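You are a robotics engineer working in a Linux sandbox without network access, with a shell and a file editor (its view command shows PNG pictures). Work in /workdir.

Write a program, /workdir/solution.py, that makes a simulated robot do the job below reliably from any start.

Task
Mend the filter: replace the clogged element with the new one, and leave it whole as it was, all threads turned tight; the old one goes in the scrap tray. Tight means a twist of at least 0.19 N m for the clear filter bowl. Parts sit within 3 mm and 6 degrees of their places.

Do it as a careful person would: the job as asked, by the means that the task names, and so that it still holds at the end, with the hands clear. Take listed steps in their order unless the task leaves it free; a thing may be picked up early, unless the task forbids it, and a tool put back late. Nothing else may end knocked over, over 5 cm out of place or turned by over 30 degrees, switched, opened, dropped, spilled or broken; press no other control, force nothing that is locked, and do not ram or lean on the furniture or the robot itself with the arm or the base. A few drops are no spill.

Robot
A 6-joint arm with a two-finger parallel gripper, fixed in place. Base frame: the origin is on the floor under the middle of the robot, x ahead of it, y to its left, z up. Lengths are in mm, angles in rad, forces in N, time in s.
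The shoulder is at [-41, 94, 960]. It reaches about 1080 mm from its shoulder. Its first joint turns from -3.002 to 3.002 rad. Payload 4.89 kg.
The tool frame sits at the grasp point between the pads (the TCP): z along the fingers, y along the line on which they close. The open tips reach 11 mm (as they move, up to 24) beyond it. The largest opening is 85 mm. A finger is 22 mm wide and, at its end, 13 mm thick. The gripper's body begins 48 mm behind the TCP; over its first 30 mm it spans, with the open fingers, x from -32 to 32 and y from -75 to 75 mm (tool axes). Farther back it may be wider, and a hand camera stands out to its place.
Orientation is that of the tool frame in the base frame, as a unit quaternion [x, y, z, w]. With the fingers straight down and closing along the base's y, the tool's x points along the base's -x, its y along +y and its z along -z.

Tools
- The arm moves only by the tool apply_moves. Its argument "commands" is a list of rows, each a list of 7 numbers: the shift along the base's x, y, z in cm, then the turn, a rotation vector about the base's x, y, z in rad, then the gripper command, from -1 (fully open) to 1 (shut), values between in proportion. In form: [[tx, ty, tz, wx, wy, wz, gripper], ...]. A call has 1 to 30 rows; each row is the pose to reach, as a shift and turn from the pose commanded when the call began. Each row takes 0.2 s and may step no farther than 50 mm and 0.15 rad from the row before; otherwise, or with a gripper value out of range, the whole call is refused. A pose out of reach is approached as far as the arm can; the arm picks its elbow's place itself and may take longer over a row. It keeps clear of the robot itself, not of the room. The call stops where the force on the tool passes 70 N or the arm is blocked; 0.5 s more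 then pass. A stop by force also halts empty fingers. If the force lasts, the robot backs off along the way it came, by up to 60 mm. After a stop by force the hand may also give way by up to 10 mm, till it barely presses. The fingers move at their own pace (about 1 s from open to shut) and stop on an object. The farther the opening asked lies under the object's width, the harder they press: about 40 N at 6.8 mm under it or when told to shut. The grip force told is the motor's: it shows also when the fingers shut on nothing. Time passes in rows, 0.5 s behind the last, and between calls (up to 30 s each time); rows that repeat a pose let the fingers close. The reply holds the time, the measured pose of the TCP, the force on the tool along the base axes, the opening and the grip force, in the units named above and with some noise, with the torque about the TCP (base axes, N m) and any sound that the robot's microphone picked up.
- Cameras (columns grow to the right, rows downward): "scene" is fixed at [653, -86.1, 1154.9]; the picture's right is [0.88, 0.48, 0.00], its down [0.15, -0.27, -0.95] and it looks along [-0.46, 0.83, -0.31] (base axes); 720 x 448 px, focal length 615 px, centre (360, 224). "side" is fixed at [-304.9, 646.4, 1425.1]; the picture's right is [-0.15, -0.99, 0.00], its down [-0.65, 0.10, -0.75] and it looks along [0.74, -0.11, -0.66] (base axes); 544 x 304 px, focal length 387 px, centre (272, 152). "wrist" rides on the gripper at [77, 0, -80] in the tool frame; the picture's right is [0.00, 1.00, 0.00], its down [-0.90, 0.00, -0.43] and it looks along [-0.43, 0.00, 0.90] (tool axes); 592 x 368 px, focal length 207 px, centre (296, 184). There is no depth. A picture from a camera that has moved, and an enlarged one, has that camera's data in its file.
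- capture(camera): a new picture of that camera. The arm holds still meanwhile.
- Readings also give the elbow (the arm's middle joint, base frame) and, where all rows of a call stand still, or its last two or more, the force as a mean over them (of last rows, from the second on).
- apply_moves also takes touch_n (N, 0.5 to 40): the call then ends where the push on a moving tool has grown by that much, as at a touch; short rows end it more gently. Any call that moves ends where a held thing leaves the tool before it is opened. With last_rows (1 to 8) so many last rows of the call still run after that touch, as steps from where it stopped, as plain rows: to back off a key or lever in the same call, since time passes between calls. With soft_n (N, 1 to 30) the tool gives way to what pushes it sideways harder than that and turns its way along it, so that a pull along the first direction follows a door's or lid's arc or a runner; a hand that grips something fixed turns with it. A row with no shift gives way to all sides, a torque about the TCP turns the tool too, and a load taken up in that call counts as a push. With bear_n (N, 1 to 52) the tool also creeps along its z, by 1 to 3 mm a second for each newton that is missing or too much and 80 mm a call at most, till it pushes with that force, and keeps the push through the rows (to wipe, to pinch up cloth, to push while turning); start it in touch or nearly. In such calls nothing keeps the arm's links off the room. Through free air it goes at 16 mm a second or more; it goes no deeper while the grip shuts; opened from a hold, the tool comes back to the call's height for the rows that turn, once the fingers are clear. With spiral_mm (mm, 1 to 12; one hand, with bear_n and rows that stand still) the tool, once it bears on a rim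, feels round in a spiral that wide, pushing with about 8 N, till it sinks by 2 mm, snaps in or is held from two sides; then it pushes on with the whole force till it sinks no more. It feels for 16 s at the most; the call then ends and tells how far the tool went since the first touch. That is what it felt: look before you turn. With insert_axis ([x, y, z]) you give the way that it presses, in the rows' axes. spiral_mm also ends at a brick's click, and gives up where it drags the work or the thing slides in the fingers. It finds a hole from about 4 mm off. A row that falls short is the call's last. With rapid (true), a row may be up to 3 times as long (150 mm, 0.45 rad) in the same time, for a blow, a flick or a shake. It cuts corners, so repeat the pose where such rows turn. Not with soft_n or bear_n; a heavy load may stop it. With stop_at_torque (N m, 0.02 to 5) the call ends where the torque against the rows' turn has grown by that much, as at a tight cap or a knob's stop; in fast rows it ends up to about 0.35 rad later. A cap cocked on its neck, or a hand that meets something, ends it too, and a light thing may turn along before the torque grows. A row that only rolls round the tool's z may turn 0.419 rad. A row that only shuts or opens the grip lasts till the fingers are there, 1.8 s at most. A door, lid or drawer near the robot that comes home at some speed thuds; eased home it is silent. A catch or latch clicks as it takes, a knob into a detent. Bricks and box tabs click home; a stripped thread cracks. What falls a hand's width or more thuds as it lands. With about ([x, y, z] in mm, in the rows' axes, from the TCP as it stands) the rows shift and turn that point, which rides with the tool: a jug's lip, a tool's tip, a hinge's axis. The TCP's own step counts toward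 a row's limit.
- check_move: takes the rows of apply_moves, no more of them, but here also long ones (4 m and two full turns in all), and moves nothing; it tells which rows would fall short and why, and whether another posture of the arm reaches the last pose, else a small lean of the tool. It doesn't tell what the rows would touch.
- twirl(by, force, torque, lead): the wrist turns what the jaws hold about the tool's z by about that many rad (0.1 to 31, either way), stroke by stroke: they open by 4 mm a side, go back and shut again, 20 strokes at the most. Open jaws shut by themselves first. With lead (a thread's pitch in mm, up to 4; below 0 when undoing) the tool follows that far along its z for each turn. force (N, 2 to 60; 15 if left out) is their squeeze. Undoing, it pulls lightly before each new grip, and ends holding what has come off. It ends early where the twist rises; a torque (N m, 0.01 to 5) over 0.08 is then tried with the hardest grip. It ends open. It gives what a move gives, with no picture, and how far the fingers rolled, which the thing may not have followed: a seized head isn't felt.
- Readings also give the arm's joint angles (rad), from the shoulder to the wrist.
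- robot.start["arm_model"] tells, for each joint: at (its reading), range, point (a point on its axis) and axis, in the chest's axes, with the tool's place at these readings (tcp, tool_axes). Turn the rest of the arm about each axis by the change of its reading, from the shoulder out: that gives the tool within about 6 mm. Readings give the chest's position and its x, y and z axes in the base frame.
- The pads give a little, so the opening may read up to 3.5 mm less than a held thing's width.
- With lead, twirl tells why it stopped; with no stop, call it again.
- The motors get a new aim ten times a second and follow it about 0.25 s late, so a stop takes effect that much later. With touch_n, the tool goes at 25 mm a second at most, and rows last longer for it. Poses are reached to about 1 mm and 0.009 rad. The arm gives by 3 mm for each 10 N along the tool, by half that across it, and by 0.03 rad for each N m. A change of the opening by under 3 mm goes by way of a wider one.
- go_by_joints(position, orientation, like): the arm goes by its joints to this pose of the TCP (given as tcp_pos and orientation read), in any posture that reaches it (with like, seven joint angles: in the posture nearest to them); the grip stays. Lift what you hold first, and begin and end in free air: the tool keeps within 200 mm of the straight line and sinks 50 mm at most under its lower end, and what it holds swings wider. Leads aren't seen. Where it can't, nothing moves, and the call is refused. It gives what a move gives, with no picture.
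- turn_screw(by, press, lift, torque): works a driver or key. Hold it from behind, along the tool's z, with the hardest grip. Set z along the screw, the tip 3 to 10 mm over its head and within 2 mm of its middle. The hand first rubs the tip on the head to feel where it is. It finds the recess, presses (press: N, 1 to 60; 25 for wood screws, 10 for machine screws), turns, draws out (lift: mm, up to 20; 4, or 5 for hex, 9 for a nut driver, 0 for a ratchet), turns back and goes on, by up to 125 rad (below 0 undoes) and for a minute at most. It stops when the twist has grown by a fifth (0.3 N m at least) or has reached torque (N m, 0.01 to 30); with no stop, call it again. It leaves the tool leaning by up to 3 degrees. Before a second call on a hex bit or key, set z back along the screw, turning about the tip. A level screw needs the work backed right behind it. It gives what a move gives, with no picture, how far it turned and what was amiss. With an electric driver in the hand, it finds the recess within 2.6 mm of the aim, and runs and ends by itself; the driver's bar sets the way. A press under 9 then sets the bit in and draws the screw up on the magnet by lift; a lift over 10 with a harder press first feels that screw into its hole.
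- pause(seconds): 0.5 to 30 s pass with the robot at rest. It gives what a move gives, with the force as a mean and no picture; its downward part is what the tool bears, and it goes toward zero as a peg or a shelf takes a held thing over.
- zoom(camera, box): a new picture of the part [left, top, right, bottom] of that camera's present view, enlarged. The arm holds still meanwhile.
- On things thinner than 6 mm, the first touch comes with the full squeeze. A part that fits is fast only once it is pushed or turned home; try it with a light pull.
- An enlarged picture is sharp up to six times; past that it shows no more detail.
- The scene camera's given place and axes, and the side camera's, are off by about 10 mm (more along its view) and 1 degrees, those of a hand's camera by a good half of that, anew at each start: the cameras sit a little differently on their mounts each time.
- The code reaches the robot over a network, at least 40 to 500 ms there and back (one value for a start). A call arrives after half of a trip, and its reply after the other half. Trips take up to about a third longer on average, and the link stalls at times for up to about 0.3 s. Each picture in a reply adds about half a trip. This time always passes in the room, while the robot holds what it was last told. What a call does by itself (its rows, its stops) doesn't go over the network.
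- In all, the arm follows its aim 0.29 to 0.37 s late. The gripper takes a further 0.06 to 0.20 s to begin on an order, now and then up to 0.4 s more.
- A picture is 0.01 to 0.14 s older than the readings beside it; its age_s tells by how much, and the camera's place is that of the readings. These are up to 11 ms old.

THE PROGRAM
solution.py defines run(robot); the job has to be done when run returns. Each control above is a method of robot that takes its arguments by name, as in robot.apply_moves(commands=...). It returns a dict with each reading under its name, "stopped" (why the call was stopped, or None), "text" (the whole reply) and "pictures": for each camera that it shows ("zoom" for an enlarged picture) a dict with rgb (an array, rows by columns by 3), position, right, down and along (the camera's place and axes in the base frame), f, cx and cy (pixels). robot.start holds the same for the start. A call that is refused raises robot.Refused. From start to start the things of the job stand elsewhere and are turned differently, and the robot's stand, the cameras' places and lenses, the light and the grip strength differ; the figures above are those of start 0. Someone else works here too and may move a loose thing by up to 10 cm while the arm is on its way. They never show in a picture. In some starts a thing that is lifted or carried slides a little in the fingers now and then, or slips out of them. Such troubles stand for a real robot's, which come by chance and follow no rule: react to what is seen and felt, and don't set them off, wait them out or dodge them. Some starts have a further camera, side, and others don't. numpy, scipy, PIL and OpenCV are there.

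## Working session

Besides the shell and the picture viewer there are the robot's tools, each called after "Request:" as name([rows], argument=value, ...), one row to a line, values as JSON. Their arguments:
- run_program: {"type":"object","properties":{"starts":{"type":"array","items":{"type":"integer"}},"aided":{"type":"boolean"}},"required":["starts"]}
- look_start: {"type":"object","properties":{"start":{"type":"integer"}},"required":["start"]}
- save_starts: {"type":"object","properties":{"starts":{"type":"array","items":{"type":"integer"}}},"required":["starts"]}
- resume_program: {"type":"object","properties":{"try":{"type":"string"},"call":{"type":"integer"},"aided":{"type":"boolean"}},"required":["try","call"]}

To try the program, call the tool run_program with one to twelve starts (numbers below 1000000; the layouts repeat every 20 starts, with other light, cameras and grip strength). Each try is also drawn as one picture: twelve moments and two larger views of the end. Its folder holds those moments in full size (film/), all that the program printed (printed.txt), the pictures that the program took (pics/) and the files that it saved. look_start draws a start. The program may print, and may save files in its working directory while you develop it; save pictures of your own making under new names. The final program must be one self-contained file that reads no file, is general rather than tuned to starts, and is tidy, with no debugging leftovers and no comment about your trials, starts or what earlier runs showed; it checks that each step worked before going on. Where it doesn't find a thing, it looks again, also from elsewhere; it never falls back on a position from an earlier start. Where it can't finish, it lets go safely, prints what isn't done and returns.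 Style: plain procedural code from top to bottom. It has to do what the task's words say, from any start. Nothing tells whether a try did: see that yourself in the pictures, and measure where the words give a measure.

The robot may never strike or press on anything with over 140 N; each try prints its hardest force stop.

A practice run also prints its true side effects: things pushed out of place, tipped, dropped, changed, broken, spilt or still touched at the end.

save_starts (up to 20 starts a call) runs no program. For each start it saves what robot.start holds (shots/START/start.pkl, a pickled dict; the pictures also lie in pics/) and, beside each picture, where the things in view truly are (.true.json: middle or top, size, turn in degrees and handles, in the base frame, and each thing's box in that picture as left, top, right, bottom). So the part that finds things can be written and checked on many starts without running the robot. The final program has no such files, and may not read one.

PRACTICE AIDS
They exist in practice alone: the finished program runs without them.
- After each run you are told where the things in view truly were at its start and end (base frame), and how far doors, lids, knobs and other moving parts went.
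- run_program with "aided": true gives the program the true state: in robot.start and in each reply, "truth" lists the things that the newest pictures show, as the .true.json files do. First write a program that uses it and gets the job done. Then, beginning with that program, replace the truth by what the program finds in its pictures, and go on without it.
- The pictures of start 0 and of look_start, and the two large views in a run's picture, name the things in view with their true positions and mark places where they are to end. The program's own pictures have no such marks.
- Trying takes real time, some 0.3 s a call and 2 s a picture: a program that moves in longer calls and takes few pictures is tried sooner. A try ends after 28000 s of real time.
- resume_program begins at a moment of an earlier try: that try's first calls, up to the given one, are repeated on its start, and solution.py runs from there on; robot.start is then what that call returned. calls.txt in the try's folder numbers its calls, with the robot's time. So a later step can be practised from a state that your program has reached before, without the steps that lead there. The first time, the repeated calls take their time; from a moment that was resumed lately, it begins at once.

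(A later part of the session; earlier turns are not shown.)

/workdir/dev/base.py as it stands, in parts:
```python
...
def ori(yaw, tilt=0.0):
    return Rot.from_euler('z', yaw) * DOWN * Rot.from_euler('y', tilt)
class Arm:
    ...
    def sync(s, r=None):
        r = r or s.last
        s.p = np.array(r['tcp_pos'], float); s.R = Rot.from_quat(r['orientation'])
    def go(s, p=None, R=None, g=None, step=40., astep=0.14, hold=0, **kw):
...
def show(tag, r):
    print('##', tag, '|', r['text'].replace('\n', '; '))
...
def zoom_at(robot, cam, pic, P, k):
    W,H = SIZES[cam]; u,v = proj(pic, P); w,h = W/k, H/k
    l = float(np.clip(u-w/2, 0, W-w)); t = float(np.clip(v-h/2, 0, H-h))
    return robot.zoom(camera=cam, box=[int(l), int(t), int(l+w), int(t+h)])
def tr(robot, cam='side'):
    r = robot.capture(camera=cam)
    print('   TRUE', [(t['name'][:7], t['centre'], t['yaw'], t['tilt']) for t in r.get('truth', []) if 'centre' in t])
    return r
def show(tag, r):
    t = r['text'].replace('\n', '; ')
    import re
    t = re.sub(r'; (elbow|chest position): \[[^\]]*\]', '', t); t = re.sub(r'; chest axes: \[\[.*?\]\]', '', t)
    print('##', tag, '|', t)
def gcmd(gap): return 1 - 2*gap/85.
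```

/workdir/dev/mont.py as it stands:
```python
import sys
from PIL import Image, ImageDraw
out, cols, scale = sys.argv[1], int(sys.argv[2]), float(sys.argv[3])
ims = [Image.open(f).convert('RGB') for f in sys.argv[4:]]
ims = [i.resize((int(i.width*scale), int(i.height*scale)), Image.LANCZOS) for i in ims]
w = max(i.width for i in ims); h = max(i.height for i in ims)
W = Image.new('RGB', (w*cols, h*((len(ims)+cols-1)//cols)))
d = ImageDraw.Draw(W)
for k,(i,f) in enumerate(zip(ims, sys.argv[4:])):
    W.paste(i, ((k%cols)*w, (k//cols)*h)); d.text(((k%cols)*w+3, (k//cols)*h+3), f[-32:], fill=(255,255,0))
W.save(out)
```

```bash
cd /workdir; cat dev/base.py > solution.py; cat >> solution.py <<'E'
def run(robot):
    a = Arm(robot)
    F = np.array([340,685,804.])
    sc = robot.capture(camera='scene')['pictures']['scene']
    r = robot.twirl(by=-20, force=30, lead=-2); show('twirl', r); tr(robot); print(r.keys())
    a.sync(r); a.g = 1
    zoom_at(robot, 'scene', sc, F, 4)
    if r['finger_gap'] < 60:
        r = a.go(a.p+[0,0,8], step=2); show('up', r); tr(robot)
        r = a.go(a.p+[0,0,70], step=10); show('up', r); tr(robot)
        zoom_at(robot, 'scene', sc, F, 4)
        w = robot.capture(camera='wrist')['pictures']['wrist']
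        zoom_at(robot, 'wrist', w, a.p-[0,0,30], 2)
        sd = robot.capture(camera='side')['pictures']['side']
        zoom_at(robot, 'side', sd, F, 6)
E
```

```text
(no output)
```

Request:
resume_program(try="runs/004_start0", call=26, aided=true)

```text
start 0: the program ran to its end; ended at 159 s after 13 calls; force stops 0; side effects: vf bowl is still touched; picture: runs/005_start0/film.png
truly, at the start (base frame, mm): new element middle [112.0, 707.0, 767.0], turned 103.0 degrees; clear filter bowl middle [340.0, 685.0, 804.0], turned 0.0 degrees; clogged element middle [340.0, 685.0, 799.0], turned 0.0 degrees; scrap tray top [525.0, 625.0, 744.0], turned 0.0 degrees
truly, at the end (base frame, mm): new element middle [112.0, 707.0, 767.0], turned 103.0 degrees; clear filter bowl middle [341.0, 684.0, 893.0], turned -160.0 degrees; clogged element middle [340.0, 685.0, 799.0], turned 0.0 degrees; scrap tray top [525.0, 625.0, 744.0], turned 0.0 degrees; scrap tray middle [525.0, 625.0, 755.0], turned 0.0 degrees
## twirl | time: 153.4; tcp_pos: [340.0, 684.2, 828.7]; orientation: [0.919, 0.394, 0.002, -0.001]; contact_force: [-0.1, -0.2, -0.2]; wrist_torque: [0.01, -0.01, 0.03]; finger_gap: 50.8; gripper_force: 39.6; joint angles: [1.0, 0.75, 0.0, 1.358, 2.11, 1.571, -2.951]; fingers rolled: -8.221; strokes: 6; stopped: it has come off its thread and is still held
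   TRUE [('new ele', [112.0, 707.0, 767.0], 103.0, 0), ('clear f', [340.0, 685.0, 815.0], -160.0, 1), ('clogged', [340.0, 685.0, 799.0], 0.0, 0), ('scrap t', [525.0, 625.0, 755.0], 0.0, 0)]
dict_keys(['stopped', 'text', 'time', 'tcp_pos', 'orientation', 'contact_force', 'wrist_torque', 'finger_gap', 'gripper_force', 'joint angles', 'elbow', 'chest position', 'chest axes', 'fingers rolled', 'strokes', 'truth', 'pictures'])
## up | time: 155.4; tcp_pos: [340.2, 684.5, 837.2]; orientation: [0.919, 0.394, 0.002, -0.001]; contact_force: [0.9, -0.4, -0.9]; wrist_torque: [-0.02, 0.0, 0.02]; finger_gap: 50.8; gripper_force: 39.0; joint angles: [1.0, 0.74, 0.0, 1.351, 2.094, 1.571, -2.951]; joints allow a turn about the tool's z of: [5.934, 0.0]
   TRUE [('new ele', [112.0, 707.0, 767.0], 103.0, 0), ('clear f', [341.0, 685.0, 823.0], -160.0, 1), ('clogged', [340.0, 685.0, 799.0], 0.0, 0), ('scrap t', [525.0, 625.0, 755.0], 0.0, 0)]
## up | time: 157.8; tcp_pos: [340.0, 682.9, 907.4]; orientation: [0.919, 0.394, 0.001, 0.0]; contact_force: [-0.2, 1.0, -0.5]; wrist_torque: [0.01, 0.0, -0.02]; finger_gap: 50.8; gripper_force: 39.2; joint angles: [1.0, 0.663, 0.0, 1.29, 1.955, 1.571, -2.953]; joints allow a turn about the tool's z of: [5.934, 0.0]
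   TRUE [('new ele', [112.0, 707.0, 767.0], 103.0, 0), ('clear f', [341.0, 684.0, 893.0], -160.0, 1), ('clogged', [340.0, 685.0, 799.0], 0.0, 0), ('scrap t', [525.0, 625.0, 755.0], 0.0, 0)]
```

```bash
cd /workdir; d=$(ls -d runs/* | tail -1); cat $d/printed.txt;  python3 dev/mont.py pics/m.png 2 1 $(ls $d/pics/*zoom*.png)
```

```text
## twirl | time: 153.4; tcp_pos: [340.0, 684.2, 828.7]; orientation: [0.919, 0.394, 0.002, -0.001]; contact_force: [-0.1, -0.2, -0.2]; wrist_torque: [0.01, -0.01, 0.03]; finger_gap: 50.8; gripper_force: 39.6; joint angles: [1.0, 0.75, 0.0, 1.358, 2.11, 1.571, -2.951]; fingers rolled: -8.221; strokes: 6; stopped: it has come off its thread and is still held
   TRUE [('new ele', [112.0, 707.0, 767.0], 103.0, 0), ('clear f', [340.0, 685.0, 815.0], -160.0, 1), ('clogged', [340.0, 685.0, 799.0], 0.0, 0), ('scrap t', [525.0, 625.0, 755.0], 0.0, 0)]
dict_keys(['stopped', 'text', 'time', 'tcp_pos', 'orientation', 'contact_force', 'wrist_torque', 'finger_gap', 'gripper_force', 'joint angles', 'elbow', 'chest position', 'chest axes', 'fingers rolled', 'strokes', 'truth', 'pictures'])
## up | time: 155.4; tcp_pos: [340.2, 684.5, 837.2]; orientation: [0.919, 0.394, 0.002, -0.001]; contact_force: [0.9, -0.4, -0.9]; wrist_torque: [-0.02, 0.0, 0.02]; finger_gap: 50.8; gripper_force: 39.0; joint angles: [1.0, 0.74, 0.0, 1.351, 2.094, 1.571, -2.951]; joints allow a turn about the tool's z of: [5.934, 0.0]
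   TRUE [('new ele', [112.0, 707.0, 767.0], 103.0, 0), ('clear f', [341.0, 685.0, 823.0], -160.0, 1), ('clogged', [340.0, 685.0, 799.0], 0.0, 0), ('scrap t', [525.0, 625.0, 755.0], 0.0, 0)]
## up | time: 157.8; tcp_pos: [340.0, 682.9, 907.4]; orientation: [0.919, 0.394, 0.001, 0.0]; contact_force: [-0.2, 1.0, -0.5]; wrist_torque: [0.01, 0.0, -0.02]; finger_gap: 50.8; gripper_force: 39.2; joint angles: [1.0, 0.663, 0.0, 1.29, 1.955, 1.571, -2.953]; joints allow a turn about the tool's z of: [5.934, 0.0]
   TRUE [('new ele', [112.0, 707.0, 767.0], 103.0, 0), ('clear f', [341.0, 684.0, 893.0], -160.0, 1), ('clogged', [340.0, 685.0, 799.0], 0.0, 0), ('scrap t', [525.0, 625.0, 755.0], 0.0, 0)]
```

View /workdir/pics/m.png

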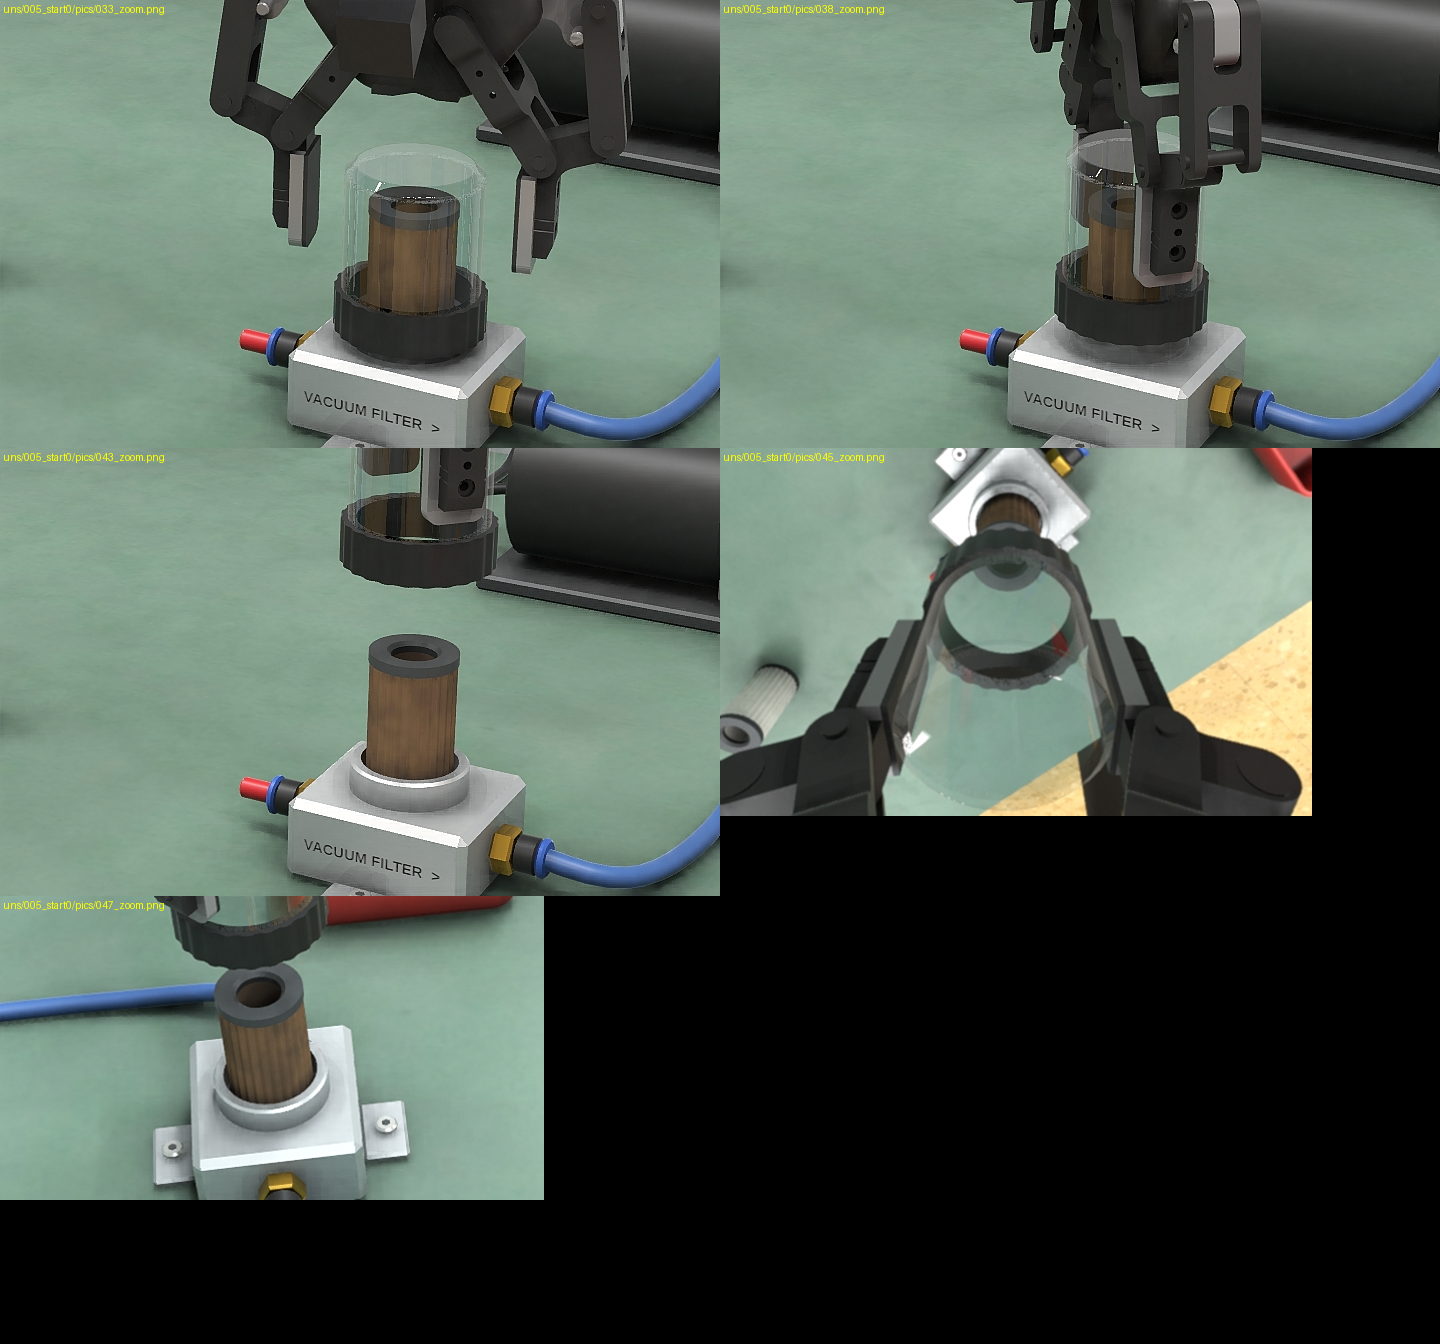

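```bash
cd /workdir; cat dev/base.py > solution.py; cat >> solution.py <<'E'
def run(robot):
    a = Arm(robot); a.g = 1
    F = np.array([340,685,804.])
    sc = robot.capture(camera='scene')['pictures']['scene']
    r = a.go([230,590,910], ori(0)); show('over', r)
    r = a.go([230,590,792], step=20); show('over', r); tr(robot)
    r = a.go([230,590,775], step=2, touch_n=3); show('touch', r); tr(robot)
    r = a.go(g=gcmd(75), hold=2); show('open', r); tr(robot)
    r = a.go([230,590,880], step=20)
    w = robot.capture(camera='wrist')['pictures']['wrist']
    zoom_at(robot, 'wrist', w, [230,590,760], 3)
    r = a.go([340,685,880], g=gcmd(55))
    r = a.go([340,685,812], step=15); show('at old', r)
    r = a.go(g=1, hold=2); show('grip', r); tr(robot)
    for k in range(8):
        r = a.go(a.p+[0,0,2], hold=2); show('pull', r)
    tr(robot)
    r = a.go([340,685,890], step=15); show('up', r); tr(robot)
    zoom_at(robot, 'scene', sc, F, 4)
    w = robot.capture(camera='wrist')['pictures']['wrist']
    zoom_at(robot, 'wrist', w, a.p-[0,0,30], 2)
    r = a.go([525,625,890])
    r = a.go([525,625,795], step=15); tr(robot)
    r = a.go([525,625,775], step=2, touch_n=3); show('touch', r); tr(robot)
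    r = a.go(g=gcmd(55), hold=2); show('open', r); tr(robot)
    r = a.go([525,625,880], step=20, g=-1)
    r = a.go([417,685,860])
    w = robot.capture(camera='wrist')['pictures']['wrist']
    zoom_at(robot, 'wrist', w, [340,685,775], 4)
    r = a.go([330,685,840])
    w = robot.capture(camera='wrist')['pictures']['wrist']
    zoom_at(robot, 'wrist', w, [340,685,775], 4)
    zoom_at(robot, 'scene', sc, [340,685,760], 6)
    tr(robot)
E
```

```text
(no output)
```

Request:
resume_program(try="runs/005_start0", call=39, aided=true)

```text
start 0: the program ran to its end; ended at 202 s after 45 calls; force stops 2, the hardest at 80 N; side effects: none; picture: runs/006_start0/film.png
truly, at the start (base frame, mm): new element middle [112.0, 707.0, 767.0], turned 103.0 degrees; clear filter bowl middle [340.0, 685.0, 804.0], turned 0.0 degrees; clogged element middle [340.0, 685.0, 799.0], turned 0.0 degrees; scrap tray top [525.0, 625.0, 744.0], turned 0.0 degrees
truly, at the end (base frame, mm): new element middle [112.0, 707.0, 767.0], turned 103.0 degrees; clear filter bowl middle [340.0, 685.0, 809.0], turned 175.0 degrees; clogged element middle [341.0, 685.0, 799.0], turned -7.0 degrees; scrap tray top [525.0, 625.0, 744.0], turned 0.0 degrees; scrap tray middle [525.0, 625.0, 755.0], turned 0.0 degrees
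nts allow a turn about the tool's z of: [6.109, 0.0]; stops so far: 1, the hardest at 70 N
   TRUE [('new ele', [112.0, 707.0, 767.0], 103.0, 0), ('clear f', [340.0, 686.0, 826.0], -161.0, 0), ('clogged', [340.0, 685.0, 799.0], -1.0, 0), ('scrap t', [525.0, 625.0, 755.0], 0.0, 0)]
## up | time: 188.1; tcp_pos: [339.2, 685.2, 889.5]; orientation: [0.897, 0.442, 0.001, -0.005]; contact_force: [0.2, -0.5, -0.3]; wrist_torque: [-0.02, 0.0, 0.04]; finger_gap: 54.9; gripper_force: 39.8; joint angles: [0.998, 0.681, 0.0, 1.309, 1.997, 1.564, -3.058]; joints allow a turn about the tool's z of: [6.109, 0.0]; stops so far: 1, the hardest at 70 N
   TRUE [('new ele', [112.0, 707.0, 767.0], 103.0, 0), ('clear f', [339.0, 686.0, 888.0], -161.0, 0), ('clogged', [340.0, 685.0, 799.0], -1.0, 0), ('scrap t', [525.0, 625.0, 755.0], 0.0, 0)]
   TRUE [('new ele', [112.0, 707.0, 767.0], 103.0, 0), ('clear f', [349.0, 684.0, 814.0], -161.0, 3), ('clogged', [341.0, 685.0, 800.0], -2.0, 3), ('scrap t', [525.0, 625.0, 755.0], 0.0, 0)]
## touch | time: 194.2; tcp_pos: [348.6, 684.8, 812.6]; orientation: [0.898, 0.439, 0.002, -0.008]; contact_force: [1.2, 0.9, 2.4]; wrist_torque: [0.1, 0.0, -0.09]; finger_gap: 55.2; gripper_force: 40.0; joint angles: [0.988, 0.775, 0.0, 1.363, 2.149, 1.559, -3.063]; joints allow a turn about the tool's z of: [6.109, 0.0]; stops so far: 1, the hardest at 70 N; stopped in row 3: the force on the tool changed by as much as was asked; the commanded pose now lies on the row's line, as far along as the tool got
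   TRUE [('new ele', [112.0, 707.0, 767.0], 103.0, 0), ('clear f', [349.0, 685.0, 814.0], -162.0, 3), ('clogged', [341.0, 685.0, 800.0], -3.0, 4), ('scrap t', [525.0, 625.0, 755.0], 0.0, 0)]
## open | time: 196.3; tcp_pos: [347.2, 683.1, 811.4]; orientation: [0.899, 0.438, 0.002, -0.005]; contact_force: [1.0, 1.1, 0.0]; mean force: [0.01, 0.17, 0.59]; wrist_torque: [0.02, 0.01, 0.02]; finger_gap: 56.0; gripper_force: 1.9; joint angles: [0.99, 0.773, 0.0, 1.37, 2.15, 1.566, -3.061]; joints allow a turn about the tool's z of: [6.109, 0.0]; stops so far: 1, the hardest at 70 N
   TRUE [('new ele', [112.0, 707.0, 767.0], 103.0, 0), ('clear f', [348.0, 684.0, 814.0], -161.0, 3), ('clogged', [341.0, 685.0, 800.0], -3.0, 3), ('scrap t', [525.0, 625.0, 755.0], 0.0, 0)]
   TRUE [('new ele', [112.0, 707.0, 767.0], 103.0, 0), ('clear f', [340.0, 685.0, 809.0], 175.0, 0), ('clogged', [341.0, 685.0, 799.0], -7.0, 0), ('scrap t', [525.0, 625.0, 755.0], 0.0, 0)]
```

```bash
cd /workdir; d=$(ls -d runs/* | tail -1); cat $d/printed.txt | sed 's/; joint angles.*\]//' ;  python3 dev/mont.py pics/m.png 2 1 $(ls $d/pics/*zoom*.png | tail -6)
```

```text
## over | time: 160.3; tcp_pos: [331.5, 678.8, 907.6]; orientation: [0.894, 0.449, 0.002, 0.004]; contact_force: [-0.1, -0.2, -0.2]; wrist_torque: [0.01, -0.01, 0.03]; finger_gap: 50.6; gripper_force: 39.0
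## over | time: 162.5; tcp_pos: [338.4, 682.3, 814.2]; orientation: [0.895, 0.446, 0.004, -0.003]; contact_force: [-2.3, -4.3, 4.7]; wrist_torque: [-0.11, -0.23, -0.04]; finger_gap: 50.0; gripper_force: 37.0; stops so far: 1, the hardest at 70 N; stopped in row 6: the force on the tool passed its limit at 70 N (the readings are from after the stop); the commanded pose is now the measured one
   TRUE [('new ele', [112.0, 707.0, 767.0], 103.0, 0), ('clear f', [340.0, 685.0, 809.0], -161.0, 0), ('clogged', [340.0, 685.0, 799.0], -1.0, 0), ('scrap t', [525.0, 625.0, 755.0], 0.0, 0)]
## touch | time: 163.4; tcp_pos: [338.4, 682.4, 814.3]; orientation: [0.895, 0.445, 0.004, -0.003]; contact_force: [3.7, -3.3, 3.8]; wrist_torque: [0.57, 0.85, -0.09]; finger_gap: 50.0; gripper_force: 37.2; stops so far: 1, the hardest at 70 N; stopped in row 1: the force on the tool changed by as much as was asked; the commanded pose now lies on the row's line, as far along as the tool got
   TRUE [('new ele', [112.0, 707.0, 767.0], 103.0, 0), ('clear f', [340.0, 685.0, 809.0], -161.0, 0), ('clogged', [340.0, 685.0, 799.0], -1.0, 0), ('scrap t', [525.0, 625.0, 755.0], 0.0, 0)]
## open | time: 166.4; tcp_pos: [338.4, 682.4, 814.4]; orientation: [0.895, 0.445, 0.004, -0.003]; contact_force: [0.3, -0.4, 0.1]; mean force: [-0.06, -0.05, 0.33]; wrist_torque: [0.02, -0.01, 0.01]; finger_gap: 75.2; gripper_force: 0.1; stops so far: 1, the hardest at 70 N
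   TRUE [('new ele', [112.0, 707.0, 767.0], 103.0, 0), ('clear f', [340.0, 685.0, 809.0], -161.0, 0), ('clogged', [340.0, 685.0, 799.0], -1.0, 0), ('scrap t', [525.0, 625.0, 755.0], 0.0, 0)]
## at old | time: 173.5; tcp_pos: [339.9, 685.0, 810.6]; orientation: [0.897, 0.442, 0.002, -0.005]; contact_force: [0.5, 0.4, -0.4]; wrist_torque: [-0.01, 0.01, 0.01]; finger_gap: 55.4; gripper_force: 0.5; stops so far: 1, the hardest at 70 N
## grip | time: 175.2; tcp_pos: [340.0, 684.8, 810.7]; orientation: [0.897, 0.442, 0.001, -0.005]; contact_force: [0.2, 0.7, 0.1]; mean force: [0.26, -0.16, 0.28]; wrist_torque: [-0.01, -0.02, -0.02]; finger_gap: 54.9; gripper_force: 39.7; stops so far: 1, the hardest at 70 N
   TRUE [('new ele', [112.0, 707.0, 767.0], 103.0, 0), ('clear f', [340.0, 685.0, 809.0], -161.0, 0), ('clogged', [340.0, 685.0, 799.0], -1.0, 0), ('scrap t', [525.0, 625.0, 755.0], 0.0, 0)]
## pull | time: 176.8; tcp_pos: [340.1, 684.6, 812.9]; orientation: [0.897, 0.442, 0.001, -0.005]; contact_force: [-0.7, 0.1, 0.0]; mean force: [0.37, 0.48, -1.4]; wrist_torque: [-0.02, 0.01, 0.01]; finger_gap: 54.9; gripper_force: 39.4; stops so far: 1, the hardest at 70 N
## pull | time: 178.2; tcp_pos: [340.1, 684.4, 815.4]; orientation: [0.897, 0.442, 0.001, -0.005]; contact_force: [0.7, -0.8, -0.2]; mean force: [0.0, -0.29, -0.73]; wrist_torque: [0.02, -0.03, -0.02]; finger_gap: 54.9; gripper_force: 39.9; stops so far: 1, the hardest at 70 N
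## pull | time: 179.5; tcp_pos: [340.2, 684.7, 817.4]; orientation: [0.897, 0.442, 0.001, -0.005]; contact_force: [-0.5, -0.3, -0.7]; mean force: [0.18, 0.23, -0.63]; wrist_torque: [0.02, 0.02, -0.04]; finger_gap: 54.9; gripper_force: 39.4; stops so far: 1, the hardest at 70 N
## pull | time: 180.8; tcp_pos: [340.2, 684.5, 819.8]; orientation: [0.897, 0.442, 0.001, -0.005]; contact_force: [0.2, -0.2, 0.2]; mean force: [0.26, 0.07, -0.57]; wrist_torque: [0.01, 0.0, -0.01]; finger_gap: 54.9; gripper_force: 39.9; stops so far: 1, the hardest at 70 N
## pull | time: 182.1; tcp_pos: [340.2, 684.6, 822.0]; orientation: [0.897, 0.442, 0.001, -0.005]; contact_force: [-0.9, 0.4, -0.4]; mean force: [0.31, 0.11, -0.46]; wrist_torque: [-0.02, 0.05, -0.01]; finger_gap: 54.9; gripper_force: 39.5; stops so far: 1, the hardest at 70 N
## pull | time: 183.5; tcp_pos: [339.5, 685.3, 823.7]; orientation: [0.897, 0.442, 0.001, -0.005]; contact_force: [0.3, 0.4, -0.4]; mean force: [-0.01, 0.16, -0.44]; wrist_torque: [0.01, 0.0, 0.0]; finger_gap: 54.9; gripper_force: 40.3; stops so far: 1, the hardest at 70 N
## pull | time: 184.8; tcp_pos: [339.6, 685.4, 825.4]; orientation: [0.897, 0.442, 0.001, -0.005]; contact_force: [-0.3, 0.3, -0.6]; mean force: [0.02, -0.08, -0.32]; wrist_torque: [-0.01, 0.01, 0.01]; finger_gap: 54.9; gripper_force: 39.8; stops so far: 1, the hardest at 70 N
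## pull | time: 186.1; tcp_pos: [339.7, 685.3, 827.6]; orientation: [0.897, 0.442, 0.001, -0.005]; contact_force: [-0.7, -0.6, -0.2]; mean force: [-0.02, -0.06, -0.22]; wrist_torque: [0.0, 0.01, 0.02]; finger_gap: 54.9; gripper_force: 39.5; stops so far: 1, the hardest at 70 N
   TRUE [('new ele', [112.0, 707.0, 767.0], 103.0, 0), ('clear f', [340.0, 686.0, 826.0], -161.0, 0), ('clogged', [340.0, 685.0, 799.0], -1.0, 0), ('scrap t', [525.0, 625.0, 755.0], 0.0, 0)]
## up | time: 188.1; tcp_pos: [339.2, 685.2, 889.5]; orientation: [0.897, 0.442, 0.001, -0.005]; contact_force: [0.2, -0.5, -0.3]; wrist_torque: [-0.02, 0.0, 0.04]; finger_gap: 54.9; gripper_force: 39.8; stops so far: 1, the hardest at 70 N
   TRUE [('new ele', [112.0, 707.0, 767.0], 103.0, 0), ('clear f', [339.0, 686.0, 888.0], -161.0, 0), ('clogged', [340.0, 685.0, 799.0], -1.0, 0), ('scrap t', [525.0, 625.0, 755.0], 0.0, 0)]
   TRUE [('new ele', [112.0, 707.0, 767.0], 103.0, 0), ('clear f', [349.0, 684.0, 814.0], -161.0, 3), ('clogged', [341.0, 685.0, 800.0], -2.0, 3), ('scrap t', [525.0, 625.0, 755.0], 0.0, 0)]
## touch | time: 194.2; tcp_pos: [348.6, 684.8, 812.6]; orientation: [0.898, 0.439, 0.002, -0.008]; contact_force: [1.2, 0.9, 2.4]; wrist_torque: [0.1, 0.0, -0.09]; finger_gap: 55.2; gripper_force: 40.0; stops so far: 1, the hardest at 70 N; stopped in row 3: the force on the tool changed by as much as was asked; the commanded pose now lies on the row's line, as far along as the tool got
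   TRUE [('new ele', [112.0, 707.0, 767.0], 103.0, 0), ('clear f', [349.0, 685.0, 814.0], -162.0, 3), ('clogged', [341.0, 685.0, 800.0], -3.0, 4), ('scrap t', [525.0, 625.0, 755.0], 0.0, 0)]
## open | time: 196.3; tcp_pos: [347.2, 683.1, 811.4]; orientation: [0.899, 0.438, 0.002, -0.005]; contact_force: [1.0, 1.1, 0.0]; mean force: [0.01, 0.17, 0.59]; wrist_torque: [0.02, 0.01, 0.02]; finger_gap: 56.0; gripper_force: 1.9; stops so far: 1, the hardest at 70 N
   TRUE [('new ele', [112.0, 707.0, 767.0], 103.0, 0), ('clear f', [348.0, 684.0, 814.0], -161.0, 3), ('clogged', [341.0, 685.0, 800.0], -3.0, 3), ('scrap t', [525.0, 625.0, 755.0], 0.0, 0)]
   TRUE [('new ele', [112.0, 707.0, 767.0], 103.0, 0), ('clear f', [340.0, 685.0, 809.0], 175.0, 0), ('clogged', [341.0, 685.0, 799.0], -7.0, 0), ('scrap t', [525.0, 625.0, 755.0], 0.0, 0)]
```

```bash
cd /workdir; cat > dev/base.py <<'E'
import numpy as np, pickle, re
from scipy.spatial.transform import Rotation as Rot
from PIL import Image
DOWN = Rot.from_quat([0,1,0,0])
S = {}
def ori(yaw, tilt=(0,0)):
    return Rot.from_rotvec([tilt[0], tilt[1], 0]) * Rot.from_euler('z', yaw) * DOWN
def init(robot, g=-1):
    S.update(robot=robot, last=robot.start, g=g)
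def call(name, **kw):
    r = getattr(S['robot'], name)(**kw)
    if 'tcp_pos' in r: S['last'] = r
    return r
def pos(): return np.array(S['last']['tcp_pos'], float)
def rot(): return Rot.from_quat(S['last']['orientation'])
def yaw():
    j = S['last']['joint angles']; y = rot().apply([0,1,0]); a = np.arctan2(-y[0], y[1]); g = j[0]-j[6]
    return a + 2*np.pi*np.round((g-a)/(2*np.pi))
def tilt():
    return (rot()*ori(yaw()).inv()).as_rotvec()[:2]
def go(p=None, y=None, t=(0,0), g=None, step=40., astep=0.14, hold=0, **kw):
    p = pos() if p is None else np.array(p, float); y = yaw() if y is None else y
    if g is not None: S['g'] = g
    while True:
        p0, y0, t0, R0 = pos(), yaw(), tilt(), rot()
        n = int(max(1, np.ceil(np.linalg.norm(p-p0)/step), np.ceil((abs(y-y0)+np.linalg.norm(t-t0))/astep)))
        m = min(n, 30-hold, 20 if abs(y-y0) > 2.8 else 30)
        rows = [[*((p-p0)*k/n/10), *(ori(y0+(y-y0)*k/n, t0+(t-t0)*k/n)*R0.inv()).as_rotvec(), S['g']] for k in range(1, m+1)]
        rows += [rows[-1]]*hold
        r = call('apply_moves', commands=[[float(x) for x in row] for row in rows], **kw)
        if 'out of reach' in r['text']: raise RuntimeError(r['text'])
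        if r['stopped'] and not kw: raise RuntimeError(r['text'])
        if r['stopped'] or m == n: return r
def fine(p, y=None, t=(0,0), tol=0.3):
    y = yaw() if y is None else y
    for i in range(4):
        r = go(p, y, t)
        if np.linalg.norm(pos()-p) < tol: break
    return r
def grip(g, hold=1):
    S['g'] = g
    return call('apply_moves', commands=[[0,0,0,0,0,0,g]]*(1+hold))
def rel(d, n=1, w=(0,0,0), hold=0, **kw):
    rows = [[*(np.array(d)*k/n/10), *(np.array(w)*k/n), S['g']] for k in range(1,n+1)]
    rows += [rows[-1]]*hold
    return call('apply_moves', commands=[[float(x) for x in row] for row in rows], **kw)
def proj(pic, P):
    d = np.asarray(P, float) - pic['position']
    z = d @ pic['along']
    return np.stack([pic['cx'] + pic['f']*(d @ pic['right'])/z, pic['cy'] + pic['f']*(d @ pic['down'])/z], -1)
SIZES = {'scene': (720,448), 'side': (544,304), 'wrist': (592,368)}
def zoom_at(cam, pic, P, k):
    W,H = SIZES[cam]; u,v = proj(pic, P); w,h = W/k, H/k
    l = float(np.clip(u-w/2, 0, W-w)); t = float(np.clip(v-h/2, 0, H-h))
    return call('zoom', camera=cam, box=[int(l), int(t), int(l+w), int(t+h)])
def look(cam, P, k):
    return zoom_at(cam, call('capture', camera=cam)['pictures'][cam], P, k)
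def tr(cam='side'):
    r = call('capture', camera=cam)
    print('   TRUE', [(t['name'][:7], t['centre'], t['yaw'], t['tilt']) for t in r.get('truth', []) if 'centre' in t])
    return r
def show(tag, r):
    t = r['text'].replace('\n', '; ')
    t = re.sub(r"; (elbow|chest position|joint angles|joints allow a turn about the tool's z of|orientation): \[[^\]]*\]", '', t); t = re.sub(r'; chest axes: \[\[.*?\]\]', '', t)
    print('##', tag, '|', t, '| yaw %.3f' % yaw(), 'tilt', np.round(tilt(),3))
def gcmd(gap): return 1 - 2*gap/85.
E
cat dev/base.py > solution.py; cat >> solution.py <<'E'
def run(robot):
    init(robot, 1)
    F = np.array([340,685,804.])
    sc = robot.capture(camera='scene')['pictures']['scene']
    r = go(y=1.5)
    r = go([230,590,910], 0); show('over', r)
    r = go([230,590,795], step=20); show('over', r); tr()
    r = go([230,590,775], step=2, touch_n=3); show('touch', r); tr()
    r = grip(gcmd(75)); show('open', r); tr()
    r = go([230,590,880], step=20)
    look('wrist', [230,590,760], 3)
    r = go([340,685,880], g=gcmd(55))
    r = go([340,685,812], step=15); r = fine([340,685,812]); show('at old', r)
    r = grip(1); show('grip', r); tr()
    for k in range(8):
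        r = rel([0,0,2], hold=2); show('pull', r)
    tr()
    r = go([340,685,890], step=15); show('up', r); tr()
    zoom_at('scene', sc, F, 4)
    look('wrist', pos()-[0,0,30], 2)
    r = go([525,625,890])
    r = go([525,625,795], step=15); tr()
    r = go([525,625,775], step=2, touch_n=3); show('touch', r); tr()
    r = grip(gcmd(55)); show('open', r); tr()
    r = go([525,625,880], step=20, g=-1)
    r = go([417,685,860])
    look('wrist', [340,685,775], 4)
    r = go([330,685,840])
    look('wrist', [340,685,775], 4)
    zoom_at('scene', sc, [340,685,760], 6)
    tr()
E
```

```text
(no output)
```

Request:
resume_program(try="runs/005_start0", call=39, aided=true)

```text
start 0: the program ran to its end; ended at 212 s after 50 calls; force stops 0; side effects: none; picture: runs/007_start0/film.png
truly, at the start (base frame, mm): new element middle [112.0, 707.0, 767.0], turned 103.0 degrees; clear filter bowl middle [340.0, 685.0, 804.0], turned 0.0 degrees; clogged element middle [340.0, 685.0, 799.0], turned 0.0 degrees; scrap tray top [525.0, 625.0, 744.0], turned 0.0 degrees
truly, at the end (base frame, mm): new element middle [112.0, 707.0, 767.0], turned 103.0 degrees; clear filter bowl middle [229.0, 590.0, 772.0], turned -27.0 degrees; clogged element middle [526.0, 624.0, 771.0], turned 0.0 degrees; scrap tray top [525.0, 625.0, 744.0], turned 0.0 degrees; scrap tray middle [525.0, 625.0, 755.0], turned 0.0 degrees
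.002]
## pull | time: 193.1; tcp_pos: [339.3, 685.4, 824.9]; contact_force: [2.0, -2.4, -0.4]; mean force: [1.58, -2.22, -0.49]; wrist_torque: [-0.07, -0.07, -0.03]; finger_gap: 32.3; gripper_force: 39.9 | yaw -0.000 tilt [-0.004 -0.004]
## pull | time: 194.5; tcp_pos: [339.3, 685.0, 827.8]; contact_force: [1.2, -0.3, 0.0]; mean force: [0.47, -0.37, -0.17]; wrist_torque: [-0.01, 0.01, 0.0]; finger_gap: 32.3; gripper_force: 40.4 | yaw -0.000 tilt [-0.002 -0.002]
   TRUE [('new ele', [112.0, 707.0, 767.0], 103.0, 0), ('clear f', [229.0, 590.0, 772.0], -27.0, 0), ('clogged', [340.0, 685.0, 814.0], 0.0, 0), ('scrap t', [525.0, 625.0, 755.0], 0.0, 0)]
## up | time: 196.4; tcp_pos: [340.1, 685.3, 889.4]; contact_force: [-1.6, -0.9, 0.5]; wrist_torque: [-0.02, -0.02, -0.01]; finger_gap: 32.3; gripper_force: 39.7 | yaw 0.000 tilt [-0.004  0.006]
   TRUE [('new ele', [112.0, 707.0, 767.0], 103.0, 0), ('clear f', [229.0, 590.0, 772.0], -27.0, 0), ('clogged', [340.0, 685.0, 876.0], 0.0, 0), ('scrap t', [525.0, 625.0, 755.0], 0.0, 0)]
   TRUE [('new ele', [112.0, 707.0, 767.0], 103.0, 0), ('clear f', [229.0, 590.0, 772.0], -27.0, 0), ('clogged', [525.0, 625.0, 783.0], 0.0, 0), ('scrap t', [525.0, 625.0, 755.0], 0.0, 0), ('yellow ', [946.0, 714.0, 749.0], -12.0, 0)]
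## touch | time: 203.8; tcp_pos: [525.4, 624.4, 784.3]; contact_force: [-0.3, -0.5, -0.1]; wrist_torque: [0.0, -0.02, 0.02]; finger_gap: 32.3; gripper_force: 39.7; stopped in row 9: the force on the tool changed by as much as was asked; the commanded pose now lies on the row's line, as far along as the tool got | yaw 0.002 tilt [0.002 0.   ]
   TRUE [('new ele', [112.0, 707.0, 767.0], 103.0, 0), ('clear f', [229.0, 590.0, 772.0], -27.0, 0), ('clogged', [526.0, 624.0, 771.0], 0.0, 0), ('scrap t', [525.0, 625.0, 755.0], 0.0, 0), ('yellow ', [946.0, 714.0, 749.0], -12.0, 0)]
## open | time: 205.6; tcp_pos: [525.4, 624.4, 784.3]; contact_force: [-0.8, -0.3, 0.2]; mean force: [0.34, -0.19, -0.14]; wrist_torque: [0.0, 0.0, 0.01]; finger_gap: 55.4; gripper_force: 0.0 | yaw 0.002 tilt [0.002 0.   ]
   TRUE [('new ele', [112.0, 707.0, 767.0], 103.0, 0), ('clear f', [229.0, 590.0, 772.0], -27.0, 0), ('clogged', [526.0, 624.0, 771.0], 0.0, 0), ('scrap t', [525.0, 625.0, 755.0], 0.0, 0), ('yellow ', [946.0, 714.0, 749.0], -12.0, 0)]
   TRUE [('new ele', [112.0, 707.0, 767.0], 103.0, 0), ('clear f', [229.0, 590.0, 772.0], -27.0, 0), ('clogged', [526.0, 624.0, 771.0], 0.0, 0), ('scrap t', [525.0, 625.0, 755.0], 0.0, 0)]
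```

```bash
cd /workdir; d=$(ls -d runs/* | tail -1); cat $d/printed.txt | cut -c1-330 ;  python3 dev/mont.py pics/m.png 2 1 $(ls $d/pics/*zoom*.png | tail -6)
```

```text
## over | time: 166.5; tcp_pos: [231.1, 591.3, 910.6]; contact_force: [-0.5, -0.4, -0.4]; wrist_torque: [0.02, -0.01, 0.0]; finger_gap: 50.6; gripper_force: 39.1 | yaw -0.002 tilt [-0.002  0.002]
## over | time: 168.4; tcp_pos: [229.2, 589.1, 793.8]; contact_force: [-0.2, 0.4, -0.4]; wrist_torque: [-0.02, 0.0, 0.01]; finger_gap: 50.6; gripper_force: 38.9 | yaw 0.000 tilt [-0.002  0.002]
   TRUE [('new ele', [112.0, 707.0, 767.0], 103.0, 0), ('clear f', [228.0, 589.0, 780.0], -27.0, 1), ('clogged', [340.0, 685.0, 799.0], 0.0, 0), ('scrap t', [525.0, 625.0, 755.0], 0.0, 0), ('orange ', [-150.0, 715.0, 762.0], -90.0, 0), ('thick w', [-173.0, 652.0, 759.0], 0.0, 0)]
## touch | time: 170.6; tcp_pos: [229.9, 589.8, 786.2]; contact_force: [0.2, 0.0, 0.4]; wrist_torque: [0.01, -0.03, -0.02]; finger_gap: 50.6; gripper_force: 39.2; stopped in row 6: the force on the tool changed by as much as was asked; the commanded pose now lies on the row's line, as far along as the tool got | yaw 0.000 tilt [
   TRUE [('new ele', [112.0, 707.0, 767.0], 103.0, 0), ('clear f', [229.0, 590.0, 772.0], -27.0, 1), ('clogged', [340.0, 685.0, 799.0], 0.0, 0), ('scrap t', [525.0, 625.0, 755.0], 0.0, 0), ('orange ', [-150.0, 715.0, 762.0], -90.0, 0), ('thick w', [-173.0, 652.0, 759.0], 0.0, 0)]
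## open | time: 172.5; tcp_pos: [229.9, 589.8, 786.2]; contact_force: [0.9, 1.0, 0.1]; mean force: [0.04, 0.03, 0.15]; wrist_torque: [0.01, 0.0, 0.01]; finger_gap: 75.4; gripper_force: 0.0 | yaw 0.000 tilt [-0.002  0.002]
   TRUE [('new ele', [112.0, 707.0, 767.0], 103.0, 0), ('clear f', [229.0, 590.0, 772.0], -27.0, 0), ('clogged', [340.0, 685.0, 799.0], 0.0, 0), ('scrap t', [525.0, 625.0, 755.0], 0.0, 0), ('orange ', [-150.0, 715.0, 762.0], -90.0, 0), ('thick w', [-173.0, 652.0, 759.0], 0.0, 0)]
## at old | time: 181.8; tcp_pos: [339.8, 684.4, 812.1]; contact_force: [0.1, -0.2, 0.2]; wrist_torque: [-0.03, 0.01, -0.03]; finger_gap: 54.8; gripper_force: 0.1 | yaw -0.000 tilt [0.004 0.002]
## grip | time: 183.6; tcp_pos: [339.5, 685.4, 812.1]; contact_force: [0.7, -0.4, -0.1]; mean force: [0.45, -0.25, 0.18]; wrist_torque: [-0.01, -0.02, 0.01]; finger_gap: 32.3; gripper_force: 39.5 | yaw 0.000 tilt [ 0.    -0.002]
   TRUE [('new ele', [112.0, 707.0, 767.0], 103.0, 0), ('clear f', [229.0, 590.0, 772.0], -27.0, 0), ('clogged', [340.0, 685.0, 799.0], 0.0, 0), ('scrap t', [525.0, 625.0, 755.0], 0.0, 0)]
## pull | time: 185.2; tcp_pos: [339.5, 685.2, 814.5]; contact_force: [-0.1, 0.4, -0.1]; mean force: [0.09, 0.15, -0.14]; wrist_torque: [-0.01, -0.01, -0.01]; finger_gap: 32.3; gripper_force: 40.0 | yaw 0.000 tilt [ 0.    -0.002]
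## pull | time: 186.5; tcp_pos: [340.2, 685.4, 816.3]; contact_force: [-0.8, -1.1, -0.7]; mean force: [-1.2, -1.26, -0.34]; wrist_torque: [-0.05, 0.05, -0.03]; finger_gap: 32.3; gripper_force: 39.4 | yaw 0.000 tilt [-0.002  0.   ]
## pull | time: 187.8; tcp_pos: [340.1, 685.5, 817.3]; contact_force: [0.3, -0.3, 0.3]; mean force: [-0.2, -0.64, -0.03]; wrist_torque: [-0.03, 0.03, -0.01]; finger_gap: 32.3; gripper_force: 39.4 | yaw -0.000 tilt [-0.002 -0.002]
## pull | time: 189.2; tcp_pos: [340.1, 685.4, 819.3]; contact_force: [1.0, -0.1, -0.4]; mean force: [-0.08, -0.16, 0.04]; wrist_torque: [0.02, 0.04, -0.03]; finger_gap: 32.3; gripper_force: 40.1 | yaw 0.000 tilt [ 0.    -0.002]
## pull | time: 190.5; tcp_pos: [339.9, 685.6, 821.2]; contact_force: [-0.7, 0.1, -0.5]; mean force: [-0.06, -0.21, -0.3]; wrist_torque: [-0.02, -0.02, -0.01]; finger_gap: 32.3; gripper_force: 39.4 | yaw 0.000 tilt [ 0.    -0.002]
## pull | time: 191.8; tcp_pos: [339.3, 685.0, 823.4]; contact_force: [-0.1, -0.2, -0.3]; mean force: [0.34, 0.17, -0.18]; wrist_torque: [0.03, -0.02, 0.0]; finger_gap: 32.3; gripper_force: 39.6 | yaw 0.000 tilt [ 0.    -0.002]
## pull | time: 193.1; tcp_pos: [339.3, 685.4, 824.9]; contact_force: [2.0, -2.4, -0.4]; mean force: [1.58, -2.22, -0.49]; wrist_torque: [-0.07, -0.07, -0.03]; finger_gap: 32.3; gripper_force: 39.9 | yaw -0.000 tilt [-0.004 -0.004]
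## pull | time: 194.5; tcp_pos: [339.3, 685.0, 827.8]; contact_force: [1.2, -0.3, 0.0]; mean force: [0.47, -0.37, -0.17]; wrist_torque: [-0.01, 0.01, 0.0]; finger_gap: 32.3; gripper_force: 40.4 | yaw -0.000 tilt [-0.002 -0.002]
   TRUE [('new ele', [112.0, 707.0, 767.0], 103.0, 0), ('clear f', [229.0, 590.0, 772.0], -27.0, 0), ('clogged', [340.0, 685.0, 814.0], 0.0, 0), ('scrap t', [525.0, 625.0, 755.0], 0.0, 0)]
## up | time: 196.4; tcp_pos: [340.1, 685.3, 889.4]; contact_force: [-1.6, -0.9, 0.5]; wrist_torque: [-0.02, -0.02, -0.01]; finger_gap: 32.3; gripper_force: 39.7 | yaw 0.000 tilt [-0.004  0.006]
   TRUE [('new ele', [112.0, 707.0, 767.0], 103.0, 0), ('clear f', [229.0, 590.0, 772.0], -27.0, 0), ('clogged', [340.0, 685.0, 876.0], 0.0, 0), ('scrap t', [525.0, 625.0, 755.0], 0.0, 0)]
   TRUE [('new ele', [112.0, 707.0, 767.0], 103.0, 0), ('clear f', [229.0, 590.0, 772.0], -27.0, 0), ('clogged', [525.0, 625.0, 783.0], 0.0, 0), ('scrap t', [525.0, 625.0, 755.0], 0.0, 0), ('yellow ', [946.0, 714.0, 749.0], -12.0, 0)]
## touch | time: 203.8; tcp_pos: [525.4, 624.4, 784.3]; contact_force: [-0.3, -0.5, -0.1]; wrist_torque: [0.0, -0.02, 0.02]; finger_gap: 32.3; gripper_force: 39.7; stopped in row 9: the force on the tool changed by as much as was asked; the commanded pose now lies on the row's line, as far along as the tool got | yaw 0.002 tilt 
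   TRUE [('new ele', [112.0, 707.0, 767.0], 103.0, 0), ('clear f', [229.0, 590.0, 772.0], -27.0, 0), ('clogged', [526.0, 624.0, 771.0], 0.0, 0), ('scrap t', [525.0, 625.0, 755.0], 0.0, 0), ('yellow ', [946.0, 714.0, 749.0], -12.0, 0)]
## open | time: 205.6; tcp_pos: [525.4, 624.4, 784.3]; contact_force: [-0.8, -0.3, 0.2]; mean force: [0.34, -0.19, -0.14]; wrist_torque: [0.0, 0.0, 0.01]; finger_gap: 55.4; gripper_force: 0.0 | yaw 0.002 tilt [0.002 0.   ]
   TRUE [('new ele', [112.0, 707.0, 767.0], 103.0, 0), ('clear f', [229.0, 590.0, 772.0], -27.0, 0), ('clogged', [526.0, 624.0, 771.0], 0.0, 0), ('scrap t', [525.0, 625.0, 755.0], 0.0, 0), ('yellow ', [946.0, 714.0, 749.0], -12.0, 0)]
   TRUE [('new ele', [112.0, 707.0, 767.0], 103.0, 0), ('clear f', [229.0, 590.0, 772.0], -27.0, 0), ('clogged', [526.0, 624.0, 771.0], 0.0, 0), ('scrap t', [525.0, 625.0, 755.0], 0.0, 0)]
```

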